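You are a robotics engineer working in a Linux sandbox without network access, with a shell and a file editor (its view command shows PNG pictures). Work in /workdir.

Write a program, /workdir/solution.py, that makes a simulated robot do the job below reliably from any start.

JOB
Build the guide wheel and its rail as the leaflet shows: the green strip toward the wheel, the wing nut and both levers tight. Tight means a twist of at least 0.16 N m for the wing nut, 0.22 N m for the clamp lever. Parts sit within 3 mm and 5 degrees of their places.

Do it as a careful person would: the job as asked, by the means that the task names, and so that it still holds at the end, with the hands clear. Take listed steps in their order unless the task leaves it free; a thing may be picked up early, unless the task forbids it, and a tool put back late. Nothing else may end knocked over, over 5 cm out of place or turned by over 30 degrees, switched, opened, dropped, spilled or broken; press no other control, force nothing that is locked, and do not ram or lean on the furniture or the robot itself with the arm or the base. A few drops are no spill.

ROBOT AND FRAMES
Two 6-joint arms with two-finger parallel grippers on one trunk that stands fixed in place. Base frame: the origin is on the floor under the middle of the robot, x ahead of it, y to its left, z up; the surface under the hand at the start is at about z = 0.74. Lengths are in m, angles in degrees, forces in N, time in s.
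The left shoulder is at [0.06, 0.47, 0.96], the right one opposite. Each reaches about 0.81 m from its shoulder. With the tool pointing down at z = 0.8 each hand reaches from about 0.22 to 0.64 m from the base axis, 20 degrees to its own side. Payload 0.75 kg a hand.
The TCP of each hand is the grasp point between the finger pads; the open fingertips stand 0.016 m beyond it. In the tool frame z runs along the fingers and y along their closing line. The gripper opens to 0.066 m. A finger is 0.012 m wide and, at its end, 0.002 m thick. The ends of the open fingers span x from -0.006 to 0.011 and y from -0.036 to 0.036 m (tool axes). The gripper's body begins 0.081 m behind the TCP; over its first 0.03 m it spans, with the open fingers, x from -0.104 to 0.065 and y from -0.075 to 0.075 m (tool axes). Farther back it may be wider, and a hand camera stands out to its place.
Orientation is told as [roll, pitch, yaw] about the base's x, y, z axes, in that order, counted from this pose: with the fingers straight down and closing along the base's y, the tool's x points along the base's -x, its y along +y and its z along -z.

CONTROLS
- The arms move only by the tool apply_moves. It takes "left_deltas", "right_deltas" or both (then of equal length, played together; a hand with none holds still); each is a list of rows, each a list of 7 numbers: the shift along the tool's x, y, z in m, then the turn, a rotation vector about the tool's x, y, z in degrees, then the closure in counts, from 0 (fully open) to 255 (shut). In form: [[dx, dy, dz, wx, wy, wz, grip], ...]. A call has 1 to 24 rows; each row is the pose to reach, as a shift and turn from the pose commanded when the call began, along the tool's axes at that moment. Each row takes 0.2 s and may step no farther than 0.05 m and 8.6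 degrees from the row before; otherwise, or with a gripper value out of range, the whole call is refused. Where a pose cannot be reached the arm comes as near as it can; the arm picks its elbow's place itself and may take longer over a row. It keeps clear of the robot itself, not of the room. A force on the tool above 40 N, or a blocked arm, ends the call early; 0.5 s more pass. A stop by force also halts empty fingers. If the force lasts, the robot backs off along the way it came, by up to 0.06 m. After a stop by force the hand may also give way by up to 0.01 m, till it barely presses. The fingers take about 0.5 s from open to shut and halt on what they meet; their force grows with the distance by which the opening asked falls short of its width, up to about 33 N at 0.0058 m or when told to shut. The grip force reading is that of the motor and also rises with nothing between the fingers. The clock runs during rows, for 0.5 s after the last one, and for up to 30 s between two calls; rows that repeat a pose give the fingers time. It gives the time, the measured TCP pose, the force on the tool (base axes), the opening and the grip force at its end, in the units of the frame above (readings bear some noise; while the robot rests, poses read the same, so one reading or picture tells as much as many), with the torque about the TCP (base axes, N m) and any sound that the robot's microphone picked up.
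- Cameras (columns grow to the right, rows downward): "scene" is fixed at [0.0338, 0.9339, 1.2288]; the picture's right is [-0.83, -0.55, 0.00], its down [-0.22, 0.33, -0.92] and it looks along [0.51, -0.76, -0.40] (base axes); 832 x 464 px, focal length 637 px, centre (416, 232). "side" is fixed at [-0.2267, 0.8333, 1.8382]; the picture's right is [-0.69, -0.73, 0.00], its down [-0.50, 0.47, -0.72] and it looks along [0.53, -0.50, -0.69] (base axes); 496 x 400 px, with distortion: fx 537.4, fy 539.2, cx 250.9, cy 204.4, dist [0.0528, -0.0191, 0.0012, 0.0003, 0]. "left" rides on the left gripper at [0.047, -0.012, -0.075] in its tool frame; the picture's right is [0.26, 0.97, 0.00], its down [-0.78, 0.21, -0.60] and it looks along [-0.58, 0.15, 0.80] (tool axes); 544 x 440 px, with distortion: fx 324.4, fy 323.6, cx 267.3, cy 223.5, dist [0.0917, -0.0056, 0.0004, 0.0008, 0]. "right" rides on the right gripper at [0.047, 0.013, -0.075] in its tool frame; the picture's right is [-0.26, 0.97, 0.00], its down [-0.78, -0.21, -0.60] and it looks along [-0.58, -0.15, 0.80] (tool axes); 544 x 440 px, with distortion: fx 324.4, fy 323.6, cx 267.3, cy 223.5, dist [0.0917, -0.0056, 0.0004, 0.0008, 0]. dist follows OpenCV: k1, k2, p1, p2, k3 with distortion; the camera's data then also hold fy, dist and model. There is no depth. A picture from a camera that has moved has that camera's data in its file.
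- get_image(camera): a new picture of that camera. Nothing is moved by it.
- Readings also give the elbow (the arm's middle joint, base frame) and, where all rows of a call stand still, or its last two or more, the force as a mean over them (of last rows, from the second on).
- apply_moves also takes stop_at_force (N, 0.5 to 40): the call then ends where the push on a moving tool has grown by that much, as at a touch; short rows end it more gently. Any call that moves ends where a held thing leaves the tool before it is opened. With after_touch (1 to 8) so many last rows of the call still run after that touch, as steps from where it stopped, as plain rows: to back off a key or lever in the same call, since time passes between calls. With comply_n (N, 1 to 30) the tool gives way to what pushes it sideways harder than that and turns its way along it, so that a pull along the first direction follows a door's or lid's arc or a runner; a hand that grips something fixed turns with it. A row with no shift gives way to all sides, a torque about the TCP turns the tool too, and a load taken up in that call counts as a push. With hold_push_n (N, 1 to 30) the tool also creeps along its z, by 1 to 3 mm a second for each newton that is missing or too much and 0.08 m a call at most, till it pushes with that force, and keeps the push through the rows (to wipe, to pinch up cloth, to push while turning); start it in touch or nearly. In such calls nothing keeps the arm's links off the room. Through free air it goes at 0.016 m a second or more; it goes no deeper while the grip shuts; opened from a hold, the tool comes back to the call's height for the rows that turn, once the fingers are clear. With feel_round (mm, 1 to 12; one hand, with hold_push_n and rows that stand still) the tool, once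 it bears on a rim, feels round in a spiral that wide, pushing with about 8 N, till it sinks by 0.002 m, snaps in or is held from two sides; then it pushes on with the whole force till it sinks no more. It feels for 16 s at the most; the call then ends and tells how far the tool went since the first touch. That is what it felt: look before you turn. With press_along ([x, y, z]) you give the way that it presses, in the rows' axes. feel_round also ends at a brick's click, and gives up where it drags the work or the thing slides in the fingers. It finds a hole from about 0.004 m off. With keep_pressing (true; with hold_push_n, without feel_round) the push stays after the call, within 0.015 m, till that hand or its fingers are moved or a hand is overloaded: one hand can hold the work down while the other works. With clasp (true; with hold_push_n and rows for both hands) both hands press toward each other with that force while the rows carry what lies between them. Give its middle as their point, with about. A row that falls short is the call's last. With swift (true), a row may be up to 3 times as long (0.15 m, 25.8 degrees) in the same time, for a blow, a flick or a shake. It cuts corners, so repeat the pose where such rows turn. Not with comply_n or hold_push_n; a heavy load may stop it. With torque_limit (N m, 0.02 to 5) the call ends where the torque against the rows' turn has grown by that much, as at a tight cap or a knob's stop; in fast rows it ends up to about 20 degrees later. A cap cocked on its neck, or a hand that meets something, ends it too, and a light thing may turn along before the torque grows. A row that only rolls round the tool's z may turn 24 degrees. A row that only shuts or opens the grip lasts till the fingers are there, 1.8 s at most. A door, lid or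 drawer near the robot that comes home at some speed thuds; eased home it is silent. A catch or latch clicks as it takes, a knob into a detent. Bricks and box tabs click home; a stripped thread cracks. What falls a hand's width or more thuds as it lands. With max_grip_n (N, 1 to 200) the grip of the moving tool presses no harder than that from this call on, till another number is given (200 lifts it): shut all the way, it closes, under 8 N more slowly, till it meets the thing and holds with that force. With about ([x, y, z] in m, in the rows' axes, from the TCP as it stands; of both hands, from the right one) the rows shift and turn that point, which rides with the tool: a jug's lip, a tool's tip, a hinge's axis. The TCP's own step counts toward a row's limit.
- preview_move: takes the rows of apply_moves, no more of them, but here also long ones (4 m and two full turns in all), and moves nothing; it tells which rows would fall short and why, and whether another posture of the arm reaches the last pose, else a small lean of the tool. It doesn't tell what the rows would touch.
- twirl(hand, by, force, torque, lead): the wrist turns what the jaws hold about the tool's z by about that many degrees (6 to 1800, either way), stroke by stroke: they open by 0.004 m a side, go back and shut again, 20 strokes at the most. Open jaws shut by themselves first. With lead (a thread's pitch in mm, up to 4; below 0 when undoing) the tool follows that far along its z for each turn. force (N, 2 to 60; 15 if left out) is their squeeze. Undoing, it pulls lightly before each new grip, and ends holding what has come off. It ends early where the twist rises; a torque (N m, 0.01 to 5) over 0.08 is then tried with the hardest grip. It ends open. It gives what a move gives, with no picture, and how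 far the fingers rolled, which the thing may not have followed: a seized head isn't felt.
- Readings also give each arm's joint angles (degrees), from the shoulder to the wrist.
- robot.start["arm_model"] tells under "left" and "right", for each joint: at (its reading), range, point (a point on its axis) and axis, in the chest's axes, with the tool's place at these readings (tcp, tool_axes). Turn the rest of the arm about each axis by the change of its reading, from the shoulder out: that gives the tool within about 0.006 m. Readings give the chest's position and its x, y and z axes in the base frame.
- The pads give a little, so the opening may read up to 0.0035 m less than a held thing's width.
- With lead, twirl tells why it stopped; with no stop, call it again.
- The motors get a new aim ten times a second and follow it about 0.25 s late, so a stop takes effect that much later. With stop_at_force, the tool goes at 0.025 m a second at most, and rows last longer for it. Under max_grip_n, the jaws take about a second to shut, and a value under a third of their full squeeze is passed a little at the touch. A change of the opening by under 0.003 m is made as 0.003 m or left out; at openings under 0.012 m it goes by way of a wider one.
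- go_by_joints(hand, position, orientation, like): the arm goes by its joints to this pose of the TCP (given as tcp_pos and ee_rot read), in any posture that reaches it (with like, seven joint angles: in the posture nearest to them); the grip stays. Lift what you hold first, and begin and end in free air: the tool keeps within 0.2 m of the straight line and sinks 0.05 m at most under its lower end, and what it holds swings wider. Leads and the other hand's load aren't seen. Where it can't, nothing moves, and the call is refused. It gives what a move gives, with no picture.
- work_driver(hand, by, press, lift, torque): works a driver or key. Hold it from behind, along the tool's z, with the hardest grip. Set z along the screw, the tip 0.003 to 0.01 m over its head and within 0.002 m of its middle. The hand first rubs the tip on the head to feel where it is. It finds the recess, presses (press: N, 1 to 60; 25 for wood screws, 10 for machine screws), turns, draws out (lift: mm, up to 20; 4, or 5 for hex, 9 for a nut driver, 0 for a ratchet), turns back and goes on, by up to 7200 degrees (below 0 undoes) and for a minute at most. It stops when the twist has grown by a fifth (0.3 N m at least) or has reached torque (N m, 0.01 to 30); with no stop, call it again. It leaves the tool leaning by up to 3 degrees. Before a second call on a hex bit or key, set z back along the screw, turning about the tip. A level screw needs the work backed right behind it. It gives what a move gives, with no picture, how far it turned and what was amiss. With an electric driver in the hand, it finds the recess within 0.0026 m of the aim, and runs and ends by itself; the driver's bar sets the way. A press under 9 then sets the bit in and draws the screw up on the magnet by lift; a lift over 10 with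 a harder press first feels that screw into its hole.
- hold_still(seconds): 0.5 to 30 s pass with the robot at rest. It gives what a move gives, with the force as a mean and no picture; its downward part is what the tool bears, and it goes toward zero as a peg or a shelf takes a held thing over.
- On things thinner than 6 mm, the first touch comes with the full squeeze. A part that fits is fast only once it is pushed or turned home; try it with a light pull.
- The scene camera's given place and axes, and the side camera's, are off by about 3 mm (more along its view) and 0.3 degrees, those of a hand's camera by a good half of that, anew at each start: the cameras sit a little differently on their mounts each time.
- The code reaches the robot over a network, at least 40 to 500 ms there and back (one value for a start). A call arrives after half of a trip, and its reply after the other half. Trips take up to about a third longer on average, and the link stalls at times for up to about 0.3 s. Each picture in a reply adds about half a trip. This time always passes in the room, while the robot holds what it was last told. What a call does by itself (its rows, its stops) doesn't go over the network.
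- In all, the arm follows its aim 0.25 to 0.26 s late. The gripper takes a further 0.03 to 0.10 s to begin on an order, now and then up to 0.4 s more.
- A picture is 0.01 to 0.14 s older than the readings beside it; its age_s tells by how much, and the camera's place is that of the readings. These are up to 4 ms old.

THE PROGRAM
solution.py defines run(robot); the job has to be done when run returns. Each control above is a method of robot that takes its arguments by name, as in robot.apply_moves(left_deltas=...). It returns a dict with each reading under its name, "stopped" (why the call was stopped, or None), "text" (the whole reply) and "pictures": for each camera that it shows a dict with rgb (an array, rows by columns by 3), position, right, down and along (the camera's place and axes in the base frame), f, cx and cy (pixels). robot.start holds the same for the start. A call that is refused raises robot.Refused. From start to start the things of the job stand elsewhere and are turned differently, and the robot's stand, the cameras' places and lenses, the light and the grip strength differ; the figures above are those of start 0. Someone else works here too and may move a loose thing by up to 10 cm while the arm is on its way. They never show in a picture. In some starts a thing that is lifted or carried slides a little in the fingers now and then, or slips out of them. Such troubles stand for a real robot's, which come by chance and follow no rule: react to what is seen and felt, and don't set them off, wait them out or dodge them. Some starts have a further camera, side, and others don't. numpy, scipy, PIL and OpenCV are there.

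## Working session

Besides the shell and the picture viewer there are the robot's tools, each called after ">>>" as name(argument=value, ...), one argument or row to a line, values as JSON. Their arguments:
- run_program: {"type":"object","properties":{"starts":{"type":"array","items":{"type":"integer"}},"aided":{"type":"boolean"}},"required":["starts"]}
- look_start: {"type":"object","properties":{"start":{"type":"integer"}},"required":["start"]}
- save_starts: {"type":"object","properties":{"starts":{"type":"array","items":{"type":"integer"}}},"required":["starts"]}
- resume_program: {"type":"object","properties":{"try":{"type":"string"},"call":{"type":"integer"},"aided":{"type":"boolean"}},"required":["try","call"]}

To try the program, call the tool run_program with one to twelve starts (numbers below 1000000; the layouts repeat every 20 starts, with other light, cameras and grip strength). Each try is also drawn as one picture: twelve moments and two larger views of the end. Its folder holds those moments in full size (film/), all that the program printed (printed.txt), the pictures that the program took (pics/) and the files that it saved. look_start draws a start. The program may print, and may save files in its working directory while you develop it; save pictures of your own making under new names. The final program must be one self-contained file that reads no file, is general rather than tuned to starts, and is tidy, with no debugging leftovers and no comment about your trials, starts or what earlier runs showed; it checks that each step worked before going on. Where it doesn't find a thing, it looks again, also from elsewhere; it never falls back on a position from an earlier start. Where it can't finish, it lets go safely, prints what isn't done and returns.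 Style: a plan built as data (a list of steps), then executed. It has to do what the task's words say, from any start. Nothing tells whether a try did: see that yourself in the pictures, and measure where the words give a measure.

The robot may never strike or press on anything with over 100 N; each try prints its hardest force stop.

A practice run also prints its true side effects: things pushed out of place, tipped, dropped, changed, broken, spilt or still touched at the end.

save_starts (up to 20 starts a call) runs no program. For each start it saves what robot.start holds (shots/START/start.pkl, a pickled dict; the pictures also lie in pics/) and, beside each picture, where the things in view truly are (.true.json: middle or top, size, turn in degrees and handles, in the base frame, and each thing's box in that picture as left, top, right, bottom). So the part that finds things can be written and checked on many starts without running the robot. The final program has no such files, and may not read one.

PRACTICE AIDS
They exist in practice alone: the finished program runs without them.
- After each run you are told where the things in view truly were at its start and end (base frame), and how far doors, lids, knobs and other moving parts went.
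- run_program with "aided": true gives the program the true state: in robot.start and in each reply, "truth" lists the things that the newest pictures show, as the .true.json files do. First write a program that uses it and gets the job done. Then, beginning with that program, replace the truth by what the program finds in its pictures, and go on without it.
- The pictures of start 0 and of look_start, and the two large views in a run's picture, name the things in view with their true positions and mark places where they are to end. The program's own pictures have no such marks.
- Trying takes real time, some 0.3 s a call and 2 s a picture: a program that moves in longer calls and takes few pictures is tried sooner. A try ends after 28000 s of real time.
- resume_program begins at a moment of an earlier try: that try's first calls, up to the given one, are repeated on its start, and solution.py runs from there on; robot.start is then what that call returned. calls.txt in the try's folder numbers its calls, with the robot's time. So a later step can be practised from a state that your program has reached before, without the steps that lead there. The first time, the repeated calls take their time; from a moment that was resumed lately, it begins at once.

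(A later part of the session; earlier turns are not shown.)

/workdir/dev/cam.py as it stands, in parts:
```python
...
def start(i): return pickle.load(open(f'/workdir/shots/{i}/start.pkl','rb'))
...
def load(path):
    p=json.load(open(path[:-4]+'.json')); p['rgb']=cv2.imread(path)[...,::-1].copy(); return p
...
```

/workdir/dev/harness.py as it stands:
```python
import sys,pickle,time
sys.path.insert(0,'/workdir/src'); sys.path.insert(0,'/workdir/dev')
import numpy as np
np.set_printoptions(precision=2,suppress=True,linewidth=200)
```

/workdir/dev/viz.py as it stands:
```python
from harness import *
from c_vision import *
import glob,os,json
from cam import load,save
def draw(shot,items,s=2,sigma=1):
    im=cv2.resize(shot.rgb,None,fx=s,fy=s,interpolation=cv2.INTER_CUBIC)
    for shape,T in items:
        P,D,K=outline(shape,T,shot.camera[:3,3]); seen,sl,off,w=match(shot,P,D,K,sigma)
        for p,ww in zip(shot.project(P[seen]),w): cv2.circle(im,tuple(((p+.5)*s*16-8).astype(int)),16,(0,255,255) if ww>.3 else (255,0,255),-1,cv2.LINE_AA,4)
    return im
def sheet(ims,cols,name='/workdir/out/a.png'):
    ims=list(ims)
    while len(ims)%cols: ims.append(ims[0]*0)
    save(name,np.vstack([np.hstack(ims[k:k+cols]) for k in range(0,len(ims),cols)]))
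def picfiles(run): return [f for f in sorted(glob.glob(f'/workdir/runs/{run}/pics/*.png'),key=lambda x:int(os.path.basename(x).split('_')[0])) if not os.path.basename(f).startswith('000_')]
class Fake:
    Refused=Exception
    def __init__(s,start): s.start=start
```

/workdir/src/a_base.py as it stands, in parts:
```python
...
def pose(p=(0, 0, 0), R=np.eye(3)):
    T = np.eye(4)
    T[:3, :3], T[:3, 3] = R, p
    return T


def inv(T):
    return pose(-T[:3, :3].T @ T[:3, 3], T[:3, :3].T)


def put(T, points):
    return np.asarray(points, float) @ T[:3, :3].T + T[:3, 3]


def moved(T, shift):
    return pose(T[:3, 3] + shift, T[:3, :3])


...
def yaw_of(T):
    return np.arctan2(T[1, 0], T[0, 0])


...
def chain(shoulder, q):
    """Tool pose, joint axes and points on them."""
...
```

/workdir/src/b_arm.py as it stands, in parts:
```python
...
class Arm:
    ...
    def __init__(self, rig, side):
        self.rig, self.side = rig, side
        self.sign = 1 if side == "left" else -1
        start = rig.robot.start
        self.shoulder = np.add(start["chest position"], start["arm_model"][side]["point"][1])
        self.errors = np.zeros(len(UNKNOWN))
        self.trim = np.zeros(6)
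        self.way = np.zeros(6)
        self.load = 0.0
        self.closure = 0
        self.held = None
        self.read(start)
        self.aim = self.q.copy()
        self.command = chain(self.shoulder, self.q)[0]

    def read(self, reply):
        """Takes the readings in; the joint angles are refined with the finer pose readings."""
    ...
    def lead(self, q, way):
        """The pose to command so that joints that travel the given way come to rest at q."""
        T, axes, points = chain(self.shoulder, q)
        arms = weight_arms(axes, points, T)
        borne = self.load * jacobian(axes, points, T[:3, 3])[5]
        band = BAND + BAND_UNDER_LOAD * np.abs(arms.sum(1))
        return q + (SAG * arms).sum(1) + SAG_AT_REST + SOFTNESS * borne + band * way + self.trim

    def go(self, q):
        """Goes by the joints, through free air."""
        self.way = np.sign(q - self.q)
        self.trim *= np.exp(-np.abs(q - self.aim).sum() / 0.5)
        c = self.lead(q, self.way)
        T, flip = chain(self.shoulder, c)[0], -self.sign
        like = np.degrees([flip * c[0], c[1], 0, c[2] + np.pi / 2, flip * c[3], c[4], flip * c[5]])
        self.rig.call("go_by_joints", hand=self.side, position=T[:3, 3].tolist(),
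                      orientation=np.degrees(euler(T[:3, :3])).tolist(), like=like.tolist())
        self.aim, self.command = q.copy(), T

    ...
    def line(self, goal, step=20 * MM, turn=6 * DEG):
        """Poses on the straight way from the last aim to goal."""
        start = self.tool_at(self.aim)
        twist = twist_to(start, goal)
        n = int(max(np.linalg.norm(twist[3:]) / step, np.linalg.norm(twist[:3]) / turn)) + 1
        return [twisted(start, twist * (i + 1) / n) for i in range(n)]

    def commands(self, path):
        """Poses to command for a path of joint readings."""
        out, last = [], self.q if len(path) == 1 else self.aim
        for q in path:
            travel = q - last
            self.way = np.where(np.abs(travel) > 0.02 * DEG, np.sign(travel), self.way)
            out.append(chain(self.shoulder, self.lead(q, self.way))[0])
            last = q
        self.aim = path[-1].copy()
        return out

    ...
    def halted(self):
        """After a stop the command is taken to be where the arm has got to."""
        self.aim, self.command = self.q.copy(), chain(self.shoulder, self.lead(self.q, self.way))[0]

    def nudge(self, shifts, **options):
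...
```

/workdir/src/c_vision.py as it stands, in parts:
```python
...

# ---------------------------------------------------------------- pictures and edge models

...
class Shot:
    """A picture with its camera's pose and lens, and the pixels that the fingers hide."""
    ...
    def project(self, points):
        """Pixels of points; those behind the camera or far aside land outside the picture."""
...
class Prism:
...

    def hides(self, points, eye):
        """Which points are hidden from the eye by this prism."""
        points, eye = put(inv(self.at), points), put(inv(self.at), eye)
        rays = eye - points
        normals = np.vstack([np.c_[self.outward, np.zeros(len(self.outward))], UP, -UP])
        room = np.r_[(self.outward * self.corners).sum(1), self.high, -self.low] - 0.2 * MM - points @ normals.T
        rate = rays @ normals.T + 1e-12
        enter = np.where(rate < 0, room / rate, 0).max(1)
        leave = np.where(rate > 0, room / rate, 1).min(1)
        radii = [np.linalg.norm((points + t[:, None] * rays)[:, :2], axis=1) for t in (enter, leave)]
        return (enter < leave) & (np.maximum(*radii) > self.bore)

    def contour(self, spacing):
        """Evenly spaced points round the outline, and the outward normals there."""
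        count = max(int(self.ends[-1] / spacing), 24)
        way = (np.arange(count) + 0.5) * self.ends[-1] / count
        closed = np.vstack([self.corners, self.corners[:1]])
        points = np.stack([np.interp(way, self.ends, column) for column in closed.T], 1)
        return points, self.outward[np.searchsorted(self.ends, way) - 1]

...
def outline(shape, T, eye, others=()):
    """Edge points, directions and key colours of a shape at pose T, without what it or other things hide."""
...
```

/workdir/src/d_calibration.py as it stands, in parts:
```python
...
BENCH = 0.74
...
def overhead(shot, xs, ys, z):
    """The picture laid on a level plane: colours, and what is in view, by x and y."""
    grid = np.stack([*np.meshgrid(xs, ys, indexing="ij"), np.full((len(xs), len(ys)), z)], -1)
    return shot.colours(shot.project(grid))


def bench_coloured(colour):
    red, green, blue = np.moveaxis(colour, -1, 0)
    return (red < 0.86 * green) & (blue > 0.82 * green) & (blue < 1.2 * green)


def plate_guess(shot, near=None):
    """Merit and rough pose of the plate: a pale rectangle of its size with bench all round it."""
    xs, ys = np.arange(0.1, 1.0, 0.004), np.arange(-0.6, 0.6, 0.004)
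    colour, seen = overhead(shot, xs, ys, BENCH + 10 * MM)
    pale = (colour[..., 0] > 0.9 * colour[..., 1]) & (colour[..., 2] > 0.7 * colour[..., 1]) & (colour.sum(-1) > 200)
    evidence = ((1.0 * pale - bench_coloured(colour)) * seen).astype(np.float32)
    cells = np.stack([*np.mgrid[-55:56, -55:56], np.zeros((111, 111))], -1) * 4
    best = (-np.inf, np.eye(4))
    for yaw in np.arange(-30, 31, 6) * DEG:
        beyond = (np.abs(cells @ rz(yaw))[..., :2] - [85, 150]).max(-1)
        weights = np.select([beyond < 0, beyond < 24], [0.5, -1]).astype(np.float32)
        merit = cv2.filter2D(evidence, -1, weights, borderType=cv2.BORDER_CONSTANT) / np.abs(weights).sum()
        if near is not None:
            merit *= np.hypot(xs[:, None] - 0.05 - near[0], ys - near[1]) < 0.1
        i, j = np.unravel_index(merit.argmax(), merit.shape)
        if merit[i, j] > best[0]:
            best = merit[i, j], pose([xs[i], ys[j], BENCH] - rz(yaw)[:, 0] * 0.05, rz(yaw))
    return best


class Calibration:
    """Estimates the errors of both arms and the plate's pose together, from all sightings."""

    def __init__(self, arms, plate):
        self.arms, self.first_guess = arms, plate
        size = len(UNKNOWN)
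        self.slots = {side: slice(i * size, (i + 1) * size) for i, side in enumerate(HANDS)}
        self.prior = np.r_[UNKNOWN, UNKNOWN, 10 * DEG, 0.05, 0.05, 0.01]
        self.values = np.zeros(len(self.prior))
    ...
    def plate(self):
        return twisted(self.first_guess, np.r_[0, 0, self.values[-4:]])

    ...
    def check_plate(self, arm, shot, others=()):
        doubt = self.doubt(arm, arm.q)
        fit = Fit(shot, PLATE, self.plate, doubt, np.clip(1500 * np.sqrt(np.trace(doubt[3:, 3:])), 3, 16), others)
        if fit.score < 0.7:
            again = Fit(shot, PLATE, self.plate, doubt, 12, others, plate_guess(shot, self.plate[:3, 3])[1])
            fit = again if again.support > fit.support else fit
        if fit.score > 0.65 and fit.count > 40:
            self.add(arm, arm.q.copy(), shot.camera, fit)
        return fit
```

View /workdir/out/a.png

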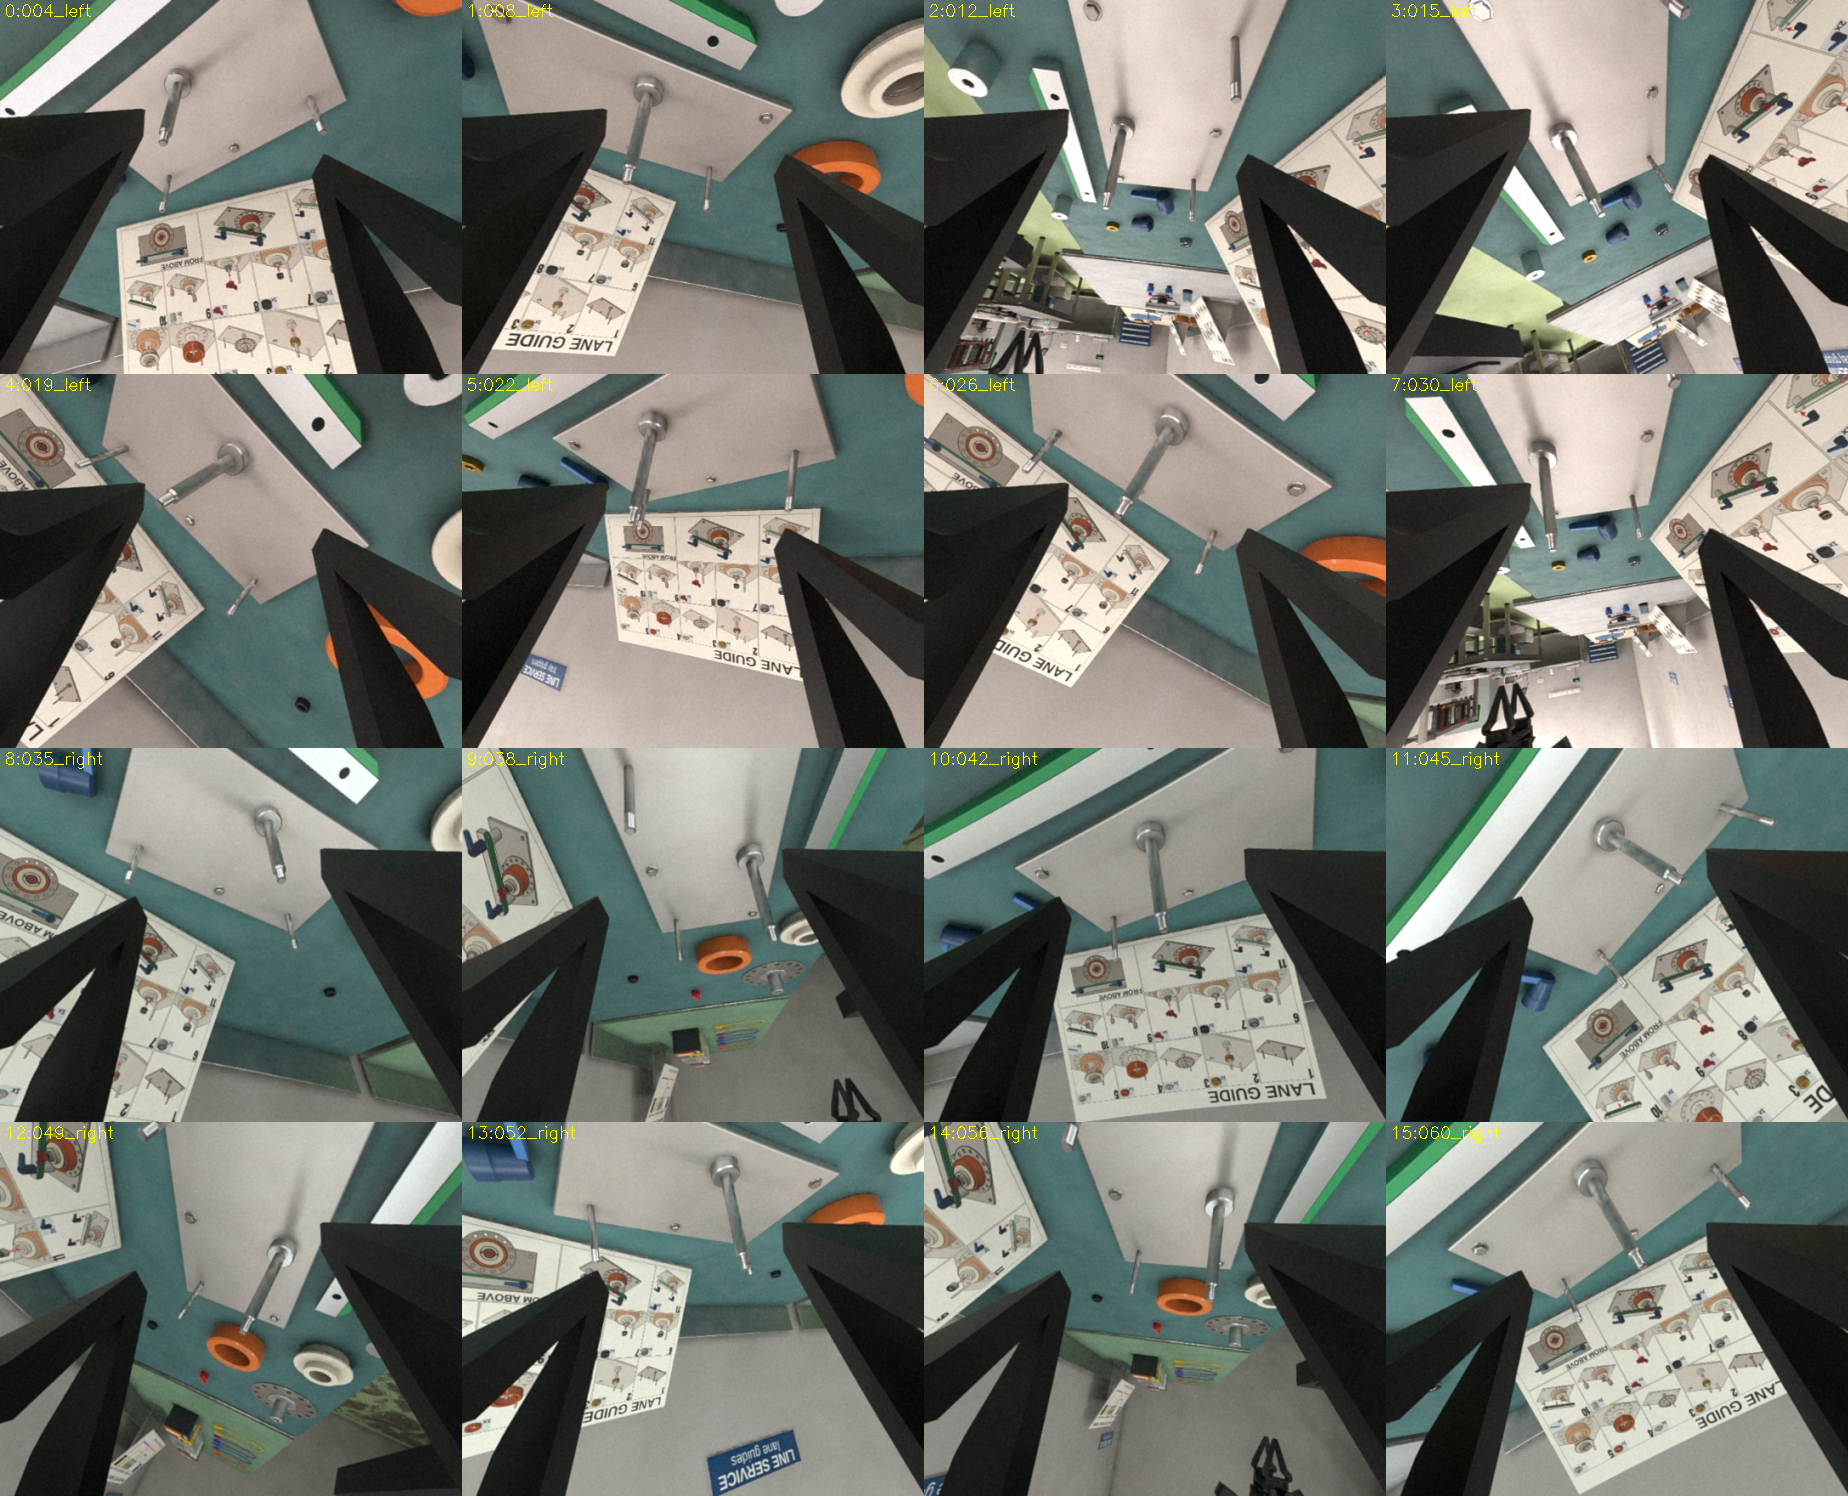

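```bash
cd /workdir; head -c 2500 runs/011_start0/printed.txt; echo ......; head -c 5000 runs/013_start6/printed.txt; ls runs/013_start6 runs/011_start0; python3 - <<'E'
import json,glob
for L in range(20):
    for f in glob.glob(f'/workdir/shots/{L}/pics/*.true.json'):
        for t in json.load(open(f))['things']:
            if 'leaf' in t['name'] or 'plate' in t['name']: print(L,f[-20:],t['name'],t['centre'],t.get('size'),t.get('yaw'))
import pickle
a=pickle.load(open('/workdir/dev/axles.pkl','rb')); print(a)
E
```

```text
[[0.75 1.31 1.05 0.77 1.41 0.8 ]
 [0.74 0.7  3.09 0.57 0.94 3.86]
 [0.56 0.48 3.58 0.74 0.43 3.45]
 [0.55 0.6  4.05 0.66 0.47 2.35]
 [0.62 0.66 4.2  0.62 0.55 2.38]
 [0.54 0.69 4.72 0.59 0.59 2.71]
 [0.55 0.64 5.08 0.66 0.69 3.14]
 [0.81 0.63 2.65 1.33 0.82 2.43]
 [1.61 0.64 2.31 1.52 0.84 2.43]]
......
0.95/129 0.95/155 0.91/127 0.92/130 0.93/144 0.93/148 0.92/143 0.88/120 0.97/132 0.90/130 0.96/157 0.94/145 0.93/130 0.89/149 0.88/119 0.94/145
[427.24 -11.71 740.08] -0.3245140229763934
checkpoint cal call 52
   see bush 0.87/85 [0.  0.1 0.2] [0.9 0.5 0.4] sd [0.54 0.1  0.41]
at grasp   n61 t98 tcp [ 530.3 -393.9  761.7] err [-0.2  0.5 -0.6] [-0.2  0.  -0.1] F [-6.2, -1.1, 5.2] T [-0.01, 0.33, -0.07] w 0.0661 0.0   
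shut       n62 t100 tcp [ 530.9 -393.3  761.6] err [ 0.4  1.1 -0.7] [-0.1  0.  -0. ] F [-6.7, -2.3, 4.8] T [-0.03, 0.05, 0.1] w 0.0304 25.6   
lifted     n63 t102 tcp [ 528.9 -392.6  810.2] err [-1.6  1.8 -2.1] [0.  0.2 0.4] F [0.3, 0.6, -9.7] T [0.08, -0.23, -0.09] w 0.0304 25.6   
   see bush 0.82/95 [ 0.   0.3 -0. ] [0.3 0.1 0.7] sd [0.3  0.09 0.15]
   held [ 9.9  0.1 18.6] tilt [ 0.5 -0.1]
checkpoint bush_up call 67
   see bush 0.67/99 [-0.5  0.4  0. ] [ 0.2 -0.1 -4.8] sd [0.24 0.23 0.17]
   held [12.4  0.1 22.1] tilt [0.5 0.6]
above      n77 t120 tcp [425.5 -14.5 895.1] err [ 0.4 -0.1  1.9] [-0.6  0.5  0.2] F [-7.9, -10.8, -0.2] T [0.24, -0.23, -0.03] w 0.0304 24.6   
z 122      n78 t122 tcp [425.7 -14.8 885.9] err [ 0.6 -0.4 -1.3] [-0.3  0.1  0. ] F [1.1, 1.4, 3.9] T [-0.27, 0.19, 0.02] w 0.0304 25.0   
z 112      n79 t123 tcp [424.5 -15.2 876.6] err [-0.6 -0.8 -0.6] [-0.2  0.1  0.1] F [2.3, 1.3, 3.7] T [-0.23, 0.19, -0.04] w 0.0304 24.9   
z 100      n80 t125 tcp [424.5 -15.3 863.9] err [-0.6 -0.9 -1.2] [-0.3  0.1  0.1] F [1.4, 0.3, 3.9] T [-0.22, 0.24, -0.06] w 0.0304 25.1   
z 78       n81 t127 tcp [424.9 -14.8 842.1] err [-0.2 -0.4 -1.1] [-0.3  0.1  0.1] F [0.9, 0.9, 4.2] T [-0.22, 0.21, -0.03] w 0.0304 24.9   
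z 48       n82 t130 tcp [424.7 -14.8 811.7] err [-0.3 -0.4 -1.5] [-0.3  0.1  0.1] F [2.6, 1.3, 4.0] T [-0.26, 0.16, 0.0] w 0.0304 25.6   
z 20       n83 t132 tcp [425.1 -14.6 789.3] err [-0.  -0.2  4.1] [ 0.1  0.  -0. ] F [-9.8, -12.9, 12.7] T [-0.4, 0.25, 0.07] w 0.0304 25.2   
   part at [-0.05 -0.17 24.12]
   see bush 0.56/100 [-0.5  0.6 -0.1] [-0.2 -0.1  0.1] sd [0.24 0.22 0.18]
open       n86 t136 tcp [425.  -15.  784.6]  F [-6.1, -8.4, 5.2] T [-0.15, 0.17, -0.05] w 0.0661 0.1   
away       n87 t138 tcp [405.8 -37.3 837.4]  F [7.5, 10.8, -7.5] T [0.17, -0.22, 0.04] w 0.0661 0.1   
   see bush 0.64/90 [-0.3  0.3 -0. ] [-0.1  0.1  0.9] sd [0.38 0.37 0.41]
checkpoint bush call 92
   see disc 0.86/139 [0.1 0.3 0.1] [ 0.5 -0.4  0.1] sd [0.2  0.11 0.15]
at grasp   n101 t158 tcp [339.2 254.2 784.7] err [-0.7  1.  -0.7] [ 0.1  0.3 -0.1] F [2.4, -0.4, 5.4] T [0.18, 0.21, -0.05] w 0.0661 0.1   
shut       n102 t160 tcp [339.2 254.1 784.4] err [-0.7  0.9 -0.9] [ 0.1 -0.1  0. ] F [-1.2, 1.7, 1.8] T [-0.16, -0.37, -0.03] w 0.0318 25.9   
lifted     n103 t162 tcp [336.3 256.1 829.3] err [-3.6  2.9 -6.1] [0.9 1.  0.1] F [0.4, 1.2, -15.1] T [-0.17, -0.16, 0.04] w 0.0318 25.7   
   see disc 0.77/102 [-0.4 -0.5  0. ] [ 1.3 -0.8  0. ] sd [0.19 0.14 0.08]
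   held [17.8  0.  41.2] tilt [ 0.8 -0.6]
checkpoint disc_up call 107
   see disc 0.54/102 [ 0.1  0.1 -0.1] [ 0.   0.1 -0.8] sd [0.21 0.21 0.09]
   held [17.9  0.  41.2] tilt [ 0.9 -1. ]
above      n117 t180 tcp [425.2  -8.8 907.2] err [ 1.1 -0.9 -5.5] [1.3 1.1 0. ] F [-10.8, 13.3, -5.1] T [-0.21, -0.14, -0.01] w 0.0318 25.5   
z 122      n118 t182 tcp [423.9  -6.9 895.9] err [ -0.1   1.1 -10.8] [0.8 0.9 0.1] F [6.7, -9.3, -0.6] T [0.2, 0.07, -0.04] w 0.0318 26.1   
z 112      n119 t183 tcp [423.7  -6.5 891.7] err [-0.3  1.4 -5. ] [0.4 0.6 0. ] F [1.8, -2.8, 1.1] T [0.22, 0.11, -0.02] w 0.0318 25.9   
z 100      n120 t185 tcp [424.1  -6.8 882.1] err [ 0.1  1.2 -2.5] [ 0.3  0.4 -0. ] F [2.0, -1.9, 2.7] T [0.26, 0.13, 0.0] w 0.0318 25.9   
z 78       n121 t187 tcp [424.6  -7.8 860.5] err [ 0.5  0.2 -2.2] [ 0.1  0.3 -0.1] F [3.1, -4.6, 0.8] T [0.24, 0.14, 0.01] w 0.0318 26.2   
z 48       n122 t189 tcp [424.4  -7.5 830.3] err [ 0.4  0.4 -2.4] [-0.   0.   0.4] F [3.2, -4.4, 0.2] T [0.22, 0.21, 0.04] w 0.0315 25.4   
z 34       n123 t191 tcp [425.1  -8.1 822.7] err [ 1.  -0.2  4. ] [-0.3 -0.2  0.4] F [0.8, 0.8, 9.3] T [0.22, 0.32, -0.04] w 0.0315 26.1   
   part at [ 1.22 -0.44 38.04]
   see disc 0.34/99 [ 0.4 -0.7 -0. ] [-1.   1.7  0.9] sd [0.33 0.45 0.24]
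open       n126 t196 tcp [425.5  -7.9 822.6]  F [1.9, -1.7, 0.1] T [0.15, 0.19, 0.02] w 0.0655 0.1   
away       n127 t198 tcp [409.8  11.7 875. ]  F [9.9, -12.4, -4.5] T [-0.26, -0.1, 0.0] w 0.0655 0.1   
   see disc 0.15/141 [0.5 0.2 0. ] [-0.3  0.1 -0. ] sd [0.28 0.21 0.23]
checkpoint disc call 130
runs/011_start0:
calls.txt
film
film.png
pics
printed.txt
res.txt
solution.py

runs/013_start6:
bush.pkl
bush_up.pkl
cal.pkl
calls.txt
disc.pkl
disc_up.pkl
film
film.png
pics
printed.txt
sheet.png
solution.py
4 s/000_side.true.json leaflet [0.773, -0.167, 0.873] [0.42, 0.193, 0.265] -83.0
4 /000_scene.true.json leaflet [0.773, -0.167, 0.873] [0.42, 0.193, 0.265] -83.0
4 /000_right.true.json leaflet [0.773, -0.167, 0.873] [0.42, 0.193, 0.265] -83.0
4 s/000_left.true.json leaflet [0.773, -0.167, 0.873] [0.42, 0.193, 0.265] -83.0
{0: array([0.53399271, 0.03003034]), 1: array([ 0.53443624, -0.00912162]), 2: array([0.4272159 , 0.04211462]), 3: array([ 0.48341219, -0.063332  ]), 4: array([ 0.42834836, -0.11234016]), 5: array([ 0.48285439, -0.00510802]), 6: array([ 0.42555006, -0.01178658]), 7: array([0.44289451, 0.03879091]), 8: array([ 0.53097437, -0.10996946]), 9: array([ 0.43131318, -0.00819991]), 10: array([4.81731586e-01, 1.76488425e-04]), 11: array([ 0.42586302, -0.05892989]), 12: array([0.43071311, 0.04449934]), 13: array([ 0.42877759, -0.01526473]), 14: array([0.47702992, 0.09012474]), 15: array([0.47713072, 0.04935176]), 16: array([ 0.47689499, -0.06415661]), 17: array([0.48614069, 0.03754791]), 18: array([ 0.48126621, -0.0090441 ]), 19: array([ 0.52176714, -0.05663541])}
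```

```bash
cd /workdir; cat > dev/hb.py <<'E'
from viz import *
from e_parts import *
from cam import start
import itertools
ims=[]
BOX=[(-32,32,-75,75,-125,-81),(25,66,-32,32,-112,-68),(-112,-30,-28,28,-145,-81),(-32,32,-40,40,-230,-125)]
for i,c in ((0,'scene'),(0,'side'),(3,'scene'),(5,'scene')):
    st=start(i); rig=Rig(Fake(st)); 
    if c not in st['pictures']: continue
    sh=Shot(st['pictures'][c]); s=4; im=cv2.resize((255*(sh.rgb/255.)**.5).astype(np.uint8),None,fx=s,fy=s,interpolation=cv2.INTER_CUBIC)
    T=rig.arms['left'].tool
    for b in BOX:
        P=np.array(list(itertools.product(b[:2],b[2:4],b[4:])))*MM; u=(sh.project(put(T,P))*s).astype(int)
        for a,d in itertools.combinations(range(8),2):
            if (P[a]!=P[d]).sum()==1: cv2.line(im,tuple(u[a]),tuple(u[d]),(255,255,0),1)
    u=(sh.project(put(T,[0,0,-.1]))*s).astype(int); ims.append(cv2.warpAffine(im,np.array([[1,0,400.-u[0]],[0,1,400.-u[1]]]),(800,800)))
sheet(ims,2)
E
cd dev; python3 hb.py
```

```text
(no output)
```

View /workdir/out/a.png

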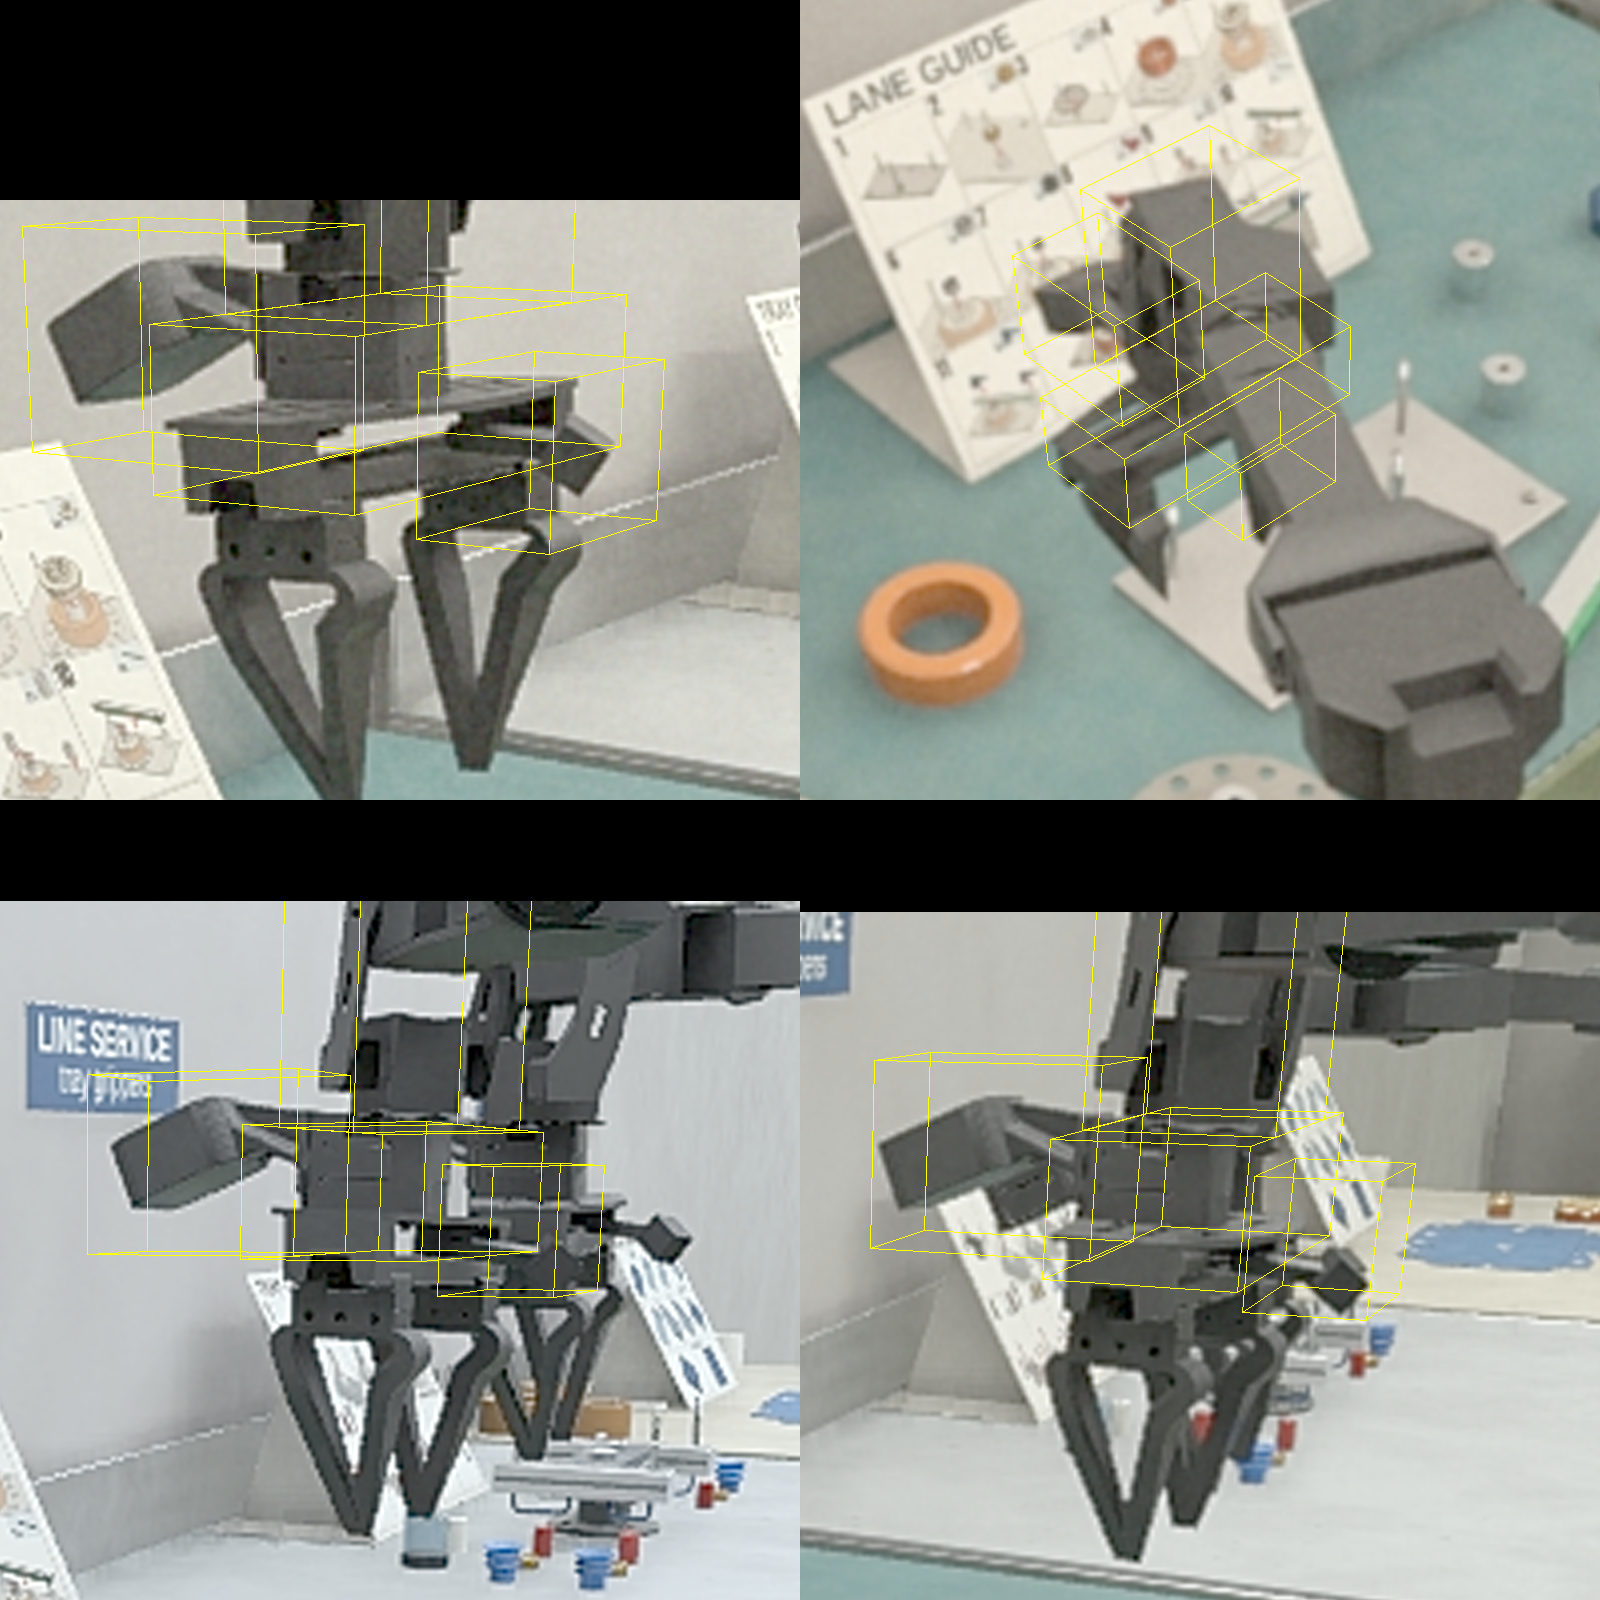

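```bash
cd /workdir; cp -r src /tmp/src_old; python3 - <<'E'
import re
s=open('src/b_arm.py').read()
s=s.replace("        self.trim = np.zeros(6)\n","").replace(" + band * way + self.trim"," + band * way").replace("        self.trim *= np.exp(-np.abs(q - self.aim).sum() / 0.5)\n","")
s=s.replace("        self.way = np.zeros(6)\n","        self.way = np.zeros(6)\n        self.trim = np.zeros(3)\n")
s=s.replace("        self.way = np.sign(q - self.q)\n","        self.way, self.trim = np.sign(q - self.q), np.zeros(3)\n")
s=s.replace("""            out.append(chain(self.shoulder, self.lead(q, self.way))[0])
""","""            out.append(moved(chain(self.shoulder, self.lead(q, self.way))[0], self.trim))
""")
s=s.replace("""        self.aim, self.command = self.q.copy(), chain(self.shoulder, self.lead(self.q, self.way))[0]
""","""        self.aim = self.q.copy()
        self.command = moved(chain(self.shoulder, self.lead(self.q, self.way))[0], self.trim)
""")
open('src/b_arm.py','w').write(s)
s=open('src/c_vision.py').read()
s=s.replace('''    def hides(self, points, eye):
''','''    def distance(self, points):
        """How far points lie outside the prism; below zero inside it."""
        points = put(inv(self.at), points)
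        aside = (points[:, :2] @ self.outward.T - (self.outward * self.corners).sum(1)).max(1)
        if self.bore:
            aside = np.maximum(aside, self.bore - np.hypot(points[:, 0], points[:, 1]))
        beyond = np.maximum(points[:, 2] - self.high, self.low - points[:, 2])
        return np.hypot(np.maximum(aside, 0), np.maximum(beyond, 0)) + np.minimum(np.maximum(aside, beyond), 0)

    def skin(self, spacing):
        """Points on the upper and lower outline."""
        base = self.contour(spacing)[0]
        return put(self.at, np.vstack([np.c_[base, np.full(len(base), z)] for z in (self.low, self.high)]))

    def hides(self, points, eye):
''')
open('src/c_vision.py','w').write(s)
E
cat > dev/lf.py <<'E'
from viz import *
from e_parts import *
from cam import start
ims=[]
for i in range(20):
    st=start(i); sh=Shot(st['pictures']['scene']); P=plate_guess(sh)[1]
    xs=P[0,3]+np.arange(.6,-.3,-.002); ys=P[1,3]+np.arange(.7,-.7,-.002)
    c,seen=overhead(sh,xs,ys,BENCH); c=c.astype(np.uint8)
    for v in (.2,.3,.4,-.2): cv2.line(c,(0,int((.6-v)/.002)),(700,int((.6-v)/.002)),(255,255,0),1)
    for v in (.2,-.2,0): cv2.line(c,(int((.7-v)/.002),0),(int((.7-v)/.002),450),(255,255,0),1)
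    cv2.putText(c,str(i),(5,25),0,1,(255,0,255),2)
    ims.append(cv2.resize(c,None,fx=.68,fy=.68,interpolation=cv2.INTER_AREA))
sheet(ims,4)
E
cd dev; python3 lf.py
```

```text
(no output)
```

View /workdir/out/a.png

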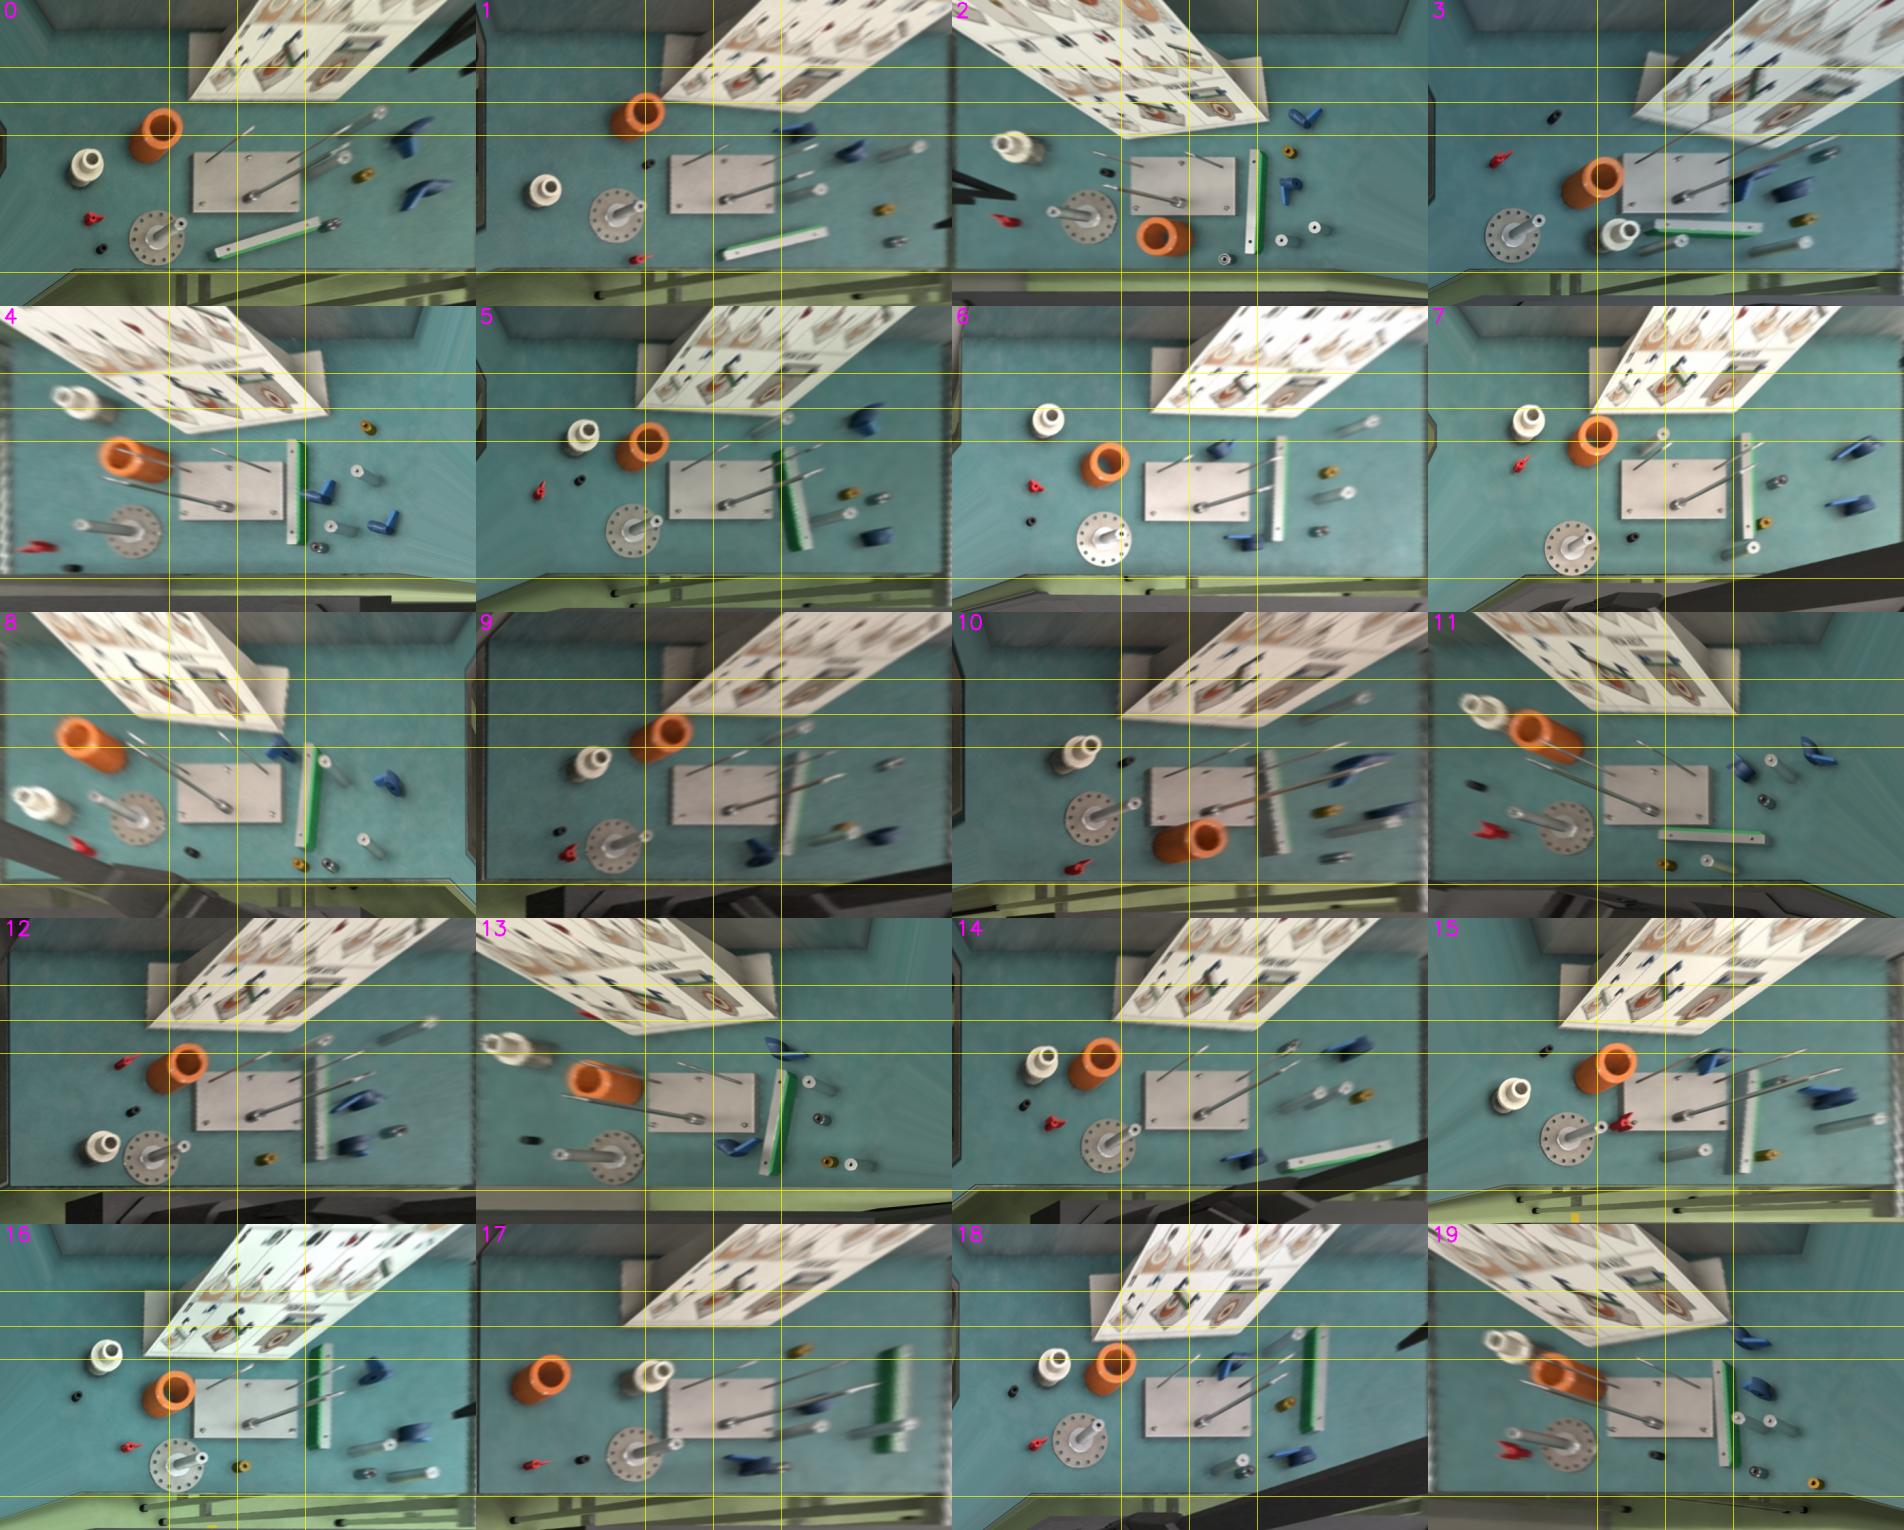

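```bash
cd /workdir; python3 - <<'E'
s=open('src/d_calibration.py').read()
a=s.index("def plate_guess"); b=s.index("class Calibration")
s=s[:a]+'''def pale_patch(shot, inside, around, near=None):
    """Merit and rough pose of a pale rectangle with bench round it; both are given as x0, x1, y0, y1 in mm."""
    xs, ys = np.arange(0.1, 1.1, 0.004), np.arange(-0.6, 0.6, 0.004)
    colour, seen = overhead(shot, xs, ys, BENCH + 10 * MM)
    pale = (colour[..., 0] > 0.87 * colour[..., 1]) & (colour[..., 2] > 0.7 * colour[..., 1]) & (colour.sum(-1) > 200)
    evidence = ((1.0 * pale - bench_coloured(colour)) * seen).astype(np.float32)
    cells = np.stack([*np.mgrid[-66:67, -66:67], np.zeros((133, 133))], -1) * 4
    best = (-np.inf, np.eye(4))
    for yaw in np.arange(-30, 31, 3) * DEG:
        x, y, _ = np.moveaxis(cells @ rz(yaw), -1, 0)
        core, whole = [(x > x0) & (x < x1) & (y > y0) & (y < y1) for x0, x1, y0, y1 in (inside, around)]
        weights = (core / core.sum() - (whole & ~core) / (whole & ~core).sum()) / 2
        merit = cv2.filter2D(evidence, -1, weights.astype(np.float32), borderType=cv2.BORDER_CONSTANT)
        if near is not None:
            merit *= np.hypot(xs[:, None] - near[0], ys - near[1]) < near[2]
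        i, j = np.unravel_index(merit.argmax(), merit.shape)
        if merit[i, j] > best[0]:
            best = merit[i, j], pose([xs[i], ys[j], BENCH], rz(yaw))
    return best


def plate_guess(shot, near=None):
    return pale_patch(shot, (-35, 135, -150, 150), (-59, 159, -174, 174), near)


def leaflet_guess(shot, plate):
    """Merit and pose of the middle of the leaflet's lower edge."""
    return pale_patch(shot, (0, 20, -210, 210), (-24, 20, -250, 250), (*put(plate, [0.27, 0, 0])[:2], 0.18))


'''+s[b:]
s=s.replace("plate_guess(shot, self.plate[:3, 3])[1]","plate_guess(shot, (*self.plate[:2, 3], 0.1))[1]")
open('src/d_calibration.py','w').write(s)
E
cat > dev/lf.py <<'E'
from viz import *
from e_parts import *
from cam import start
import time
ims=[]; ax=pickle.load(open('axles.pkl','rb'))
for i in range(20):
    st=start(i); sh=Shot(st['pictures']['scene']); t=time.time(); m,P=plate_guess(sh); m2,L=leaflet_guess(sh,P)
    print(i,'%.2f %.2f %.1fs'%(m,m2,time.time()-t),(P[:2,3]-ax[i])*1e3,yaw_of(P)/DEG,(inv(P)@L)[:2,3],yaw_of(L)/DEG)
    c=sh.rgb.copy(); u=sh.project(put(L,[[-.004,-.21,0],[-.004,.21,0],[.125,.21,.265],[.125,-.21,.265]])).astype(np.int32)
    cv2.polylines(c,[u],True,(255,0,255),2)
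    ims.append(cv2.resize(c,(476,266),interpolation=cv2.INTER_AREA))
sheet(ims,4)
E
cd dev; python3 lf.py
```

```text
0 0.76 0.98 0.7s [-1.99 -2.03] 3.0 [ 0.28 -0.06] 0.0
1 0.80 0.83 0.6s [-6.44 13.12] 0.0 [ 0.28 -0.03] -6.0
2 0.82 0.87 0.6s [ -3.22 -10.11] 0.0 [ 0.21 -0.04] 9.0
3 0.77 0.85 0.6s [0.59 3.33] 0.0 [ 0.19 -0.08] -12.0
4 0.70 0.91 0.6s [-8.35 -3.66] 0.0 [ 0.24 -0.08] 9.0
5 0.88 0.85 0.6s [-2.85  9.11] 0.0 [0.27 0.  ] -3.0
6 0.79 0.90 0.6s [-5.55  7.79] 0.0 [ 0.27 -0.08] -3.0
7 0.79 0.87 0.6s [-2.89  5.21] 3.0 [0.27 0.02] 0.0
8 0.76 0.90 0.6s [-10.97  -6.03] -3.0 [0.24 0.08] -6.0
9 0.63 0.71 0.6s [-3.31 12.2 ] -3.0 [ 0.28 -0.03] 0.0
10 0.55 0.91 0.6s [-1.73 11.82] 0.0 [0.25 0.03] -3.0
11 0.72 0.89 0.6s [ -1.86 -17.07] 3.0 [ 0.28 -0.03] 0.0
12 0.67 0.89 0.6s [-6.71 11.5 ] 0.0 [0.26 0.08] -3.0
13 0.73 0.91 0.6s [  7.22 -12.74] 0.0 [0.26 0.  ] 6.0
14 0.81 0.89 0.6s [-5.03  5.88] 3.0 [0.26 0.02] -3.0
15 0.74 0.94 0.6s [-9.13 14.65] 0.0 [0.25 0.13] -3.0
16 0.88 0.88 0.6s [-4.89 12.16] 0.0 [0.2  0.08] 0.0
17 0.59 0.98 0.6s [ -2.14 -13.55] 3.0 [0.28 0.09] 0.0
18 0.74 0.81 0.6s [-1.27 -2.96] 3.0 [0.26 0.07] 3.0
19 0.63 0.88 0.6s [10.23  4.64] -3.0 [0.25 0.01] 9.0
```

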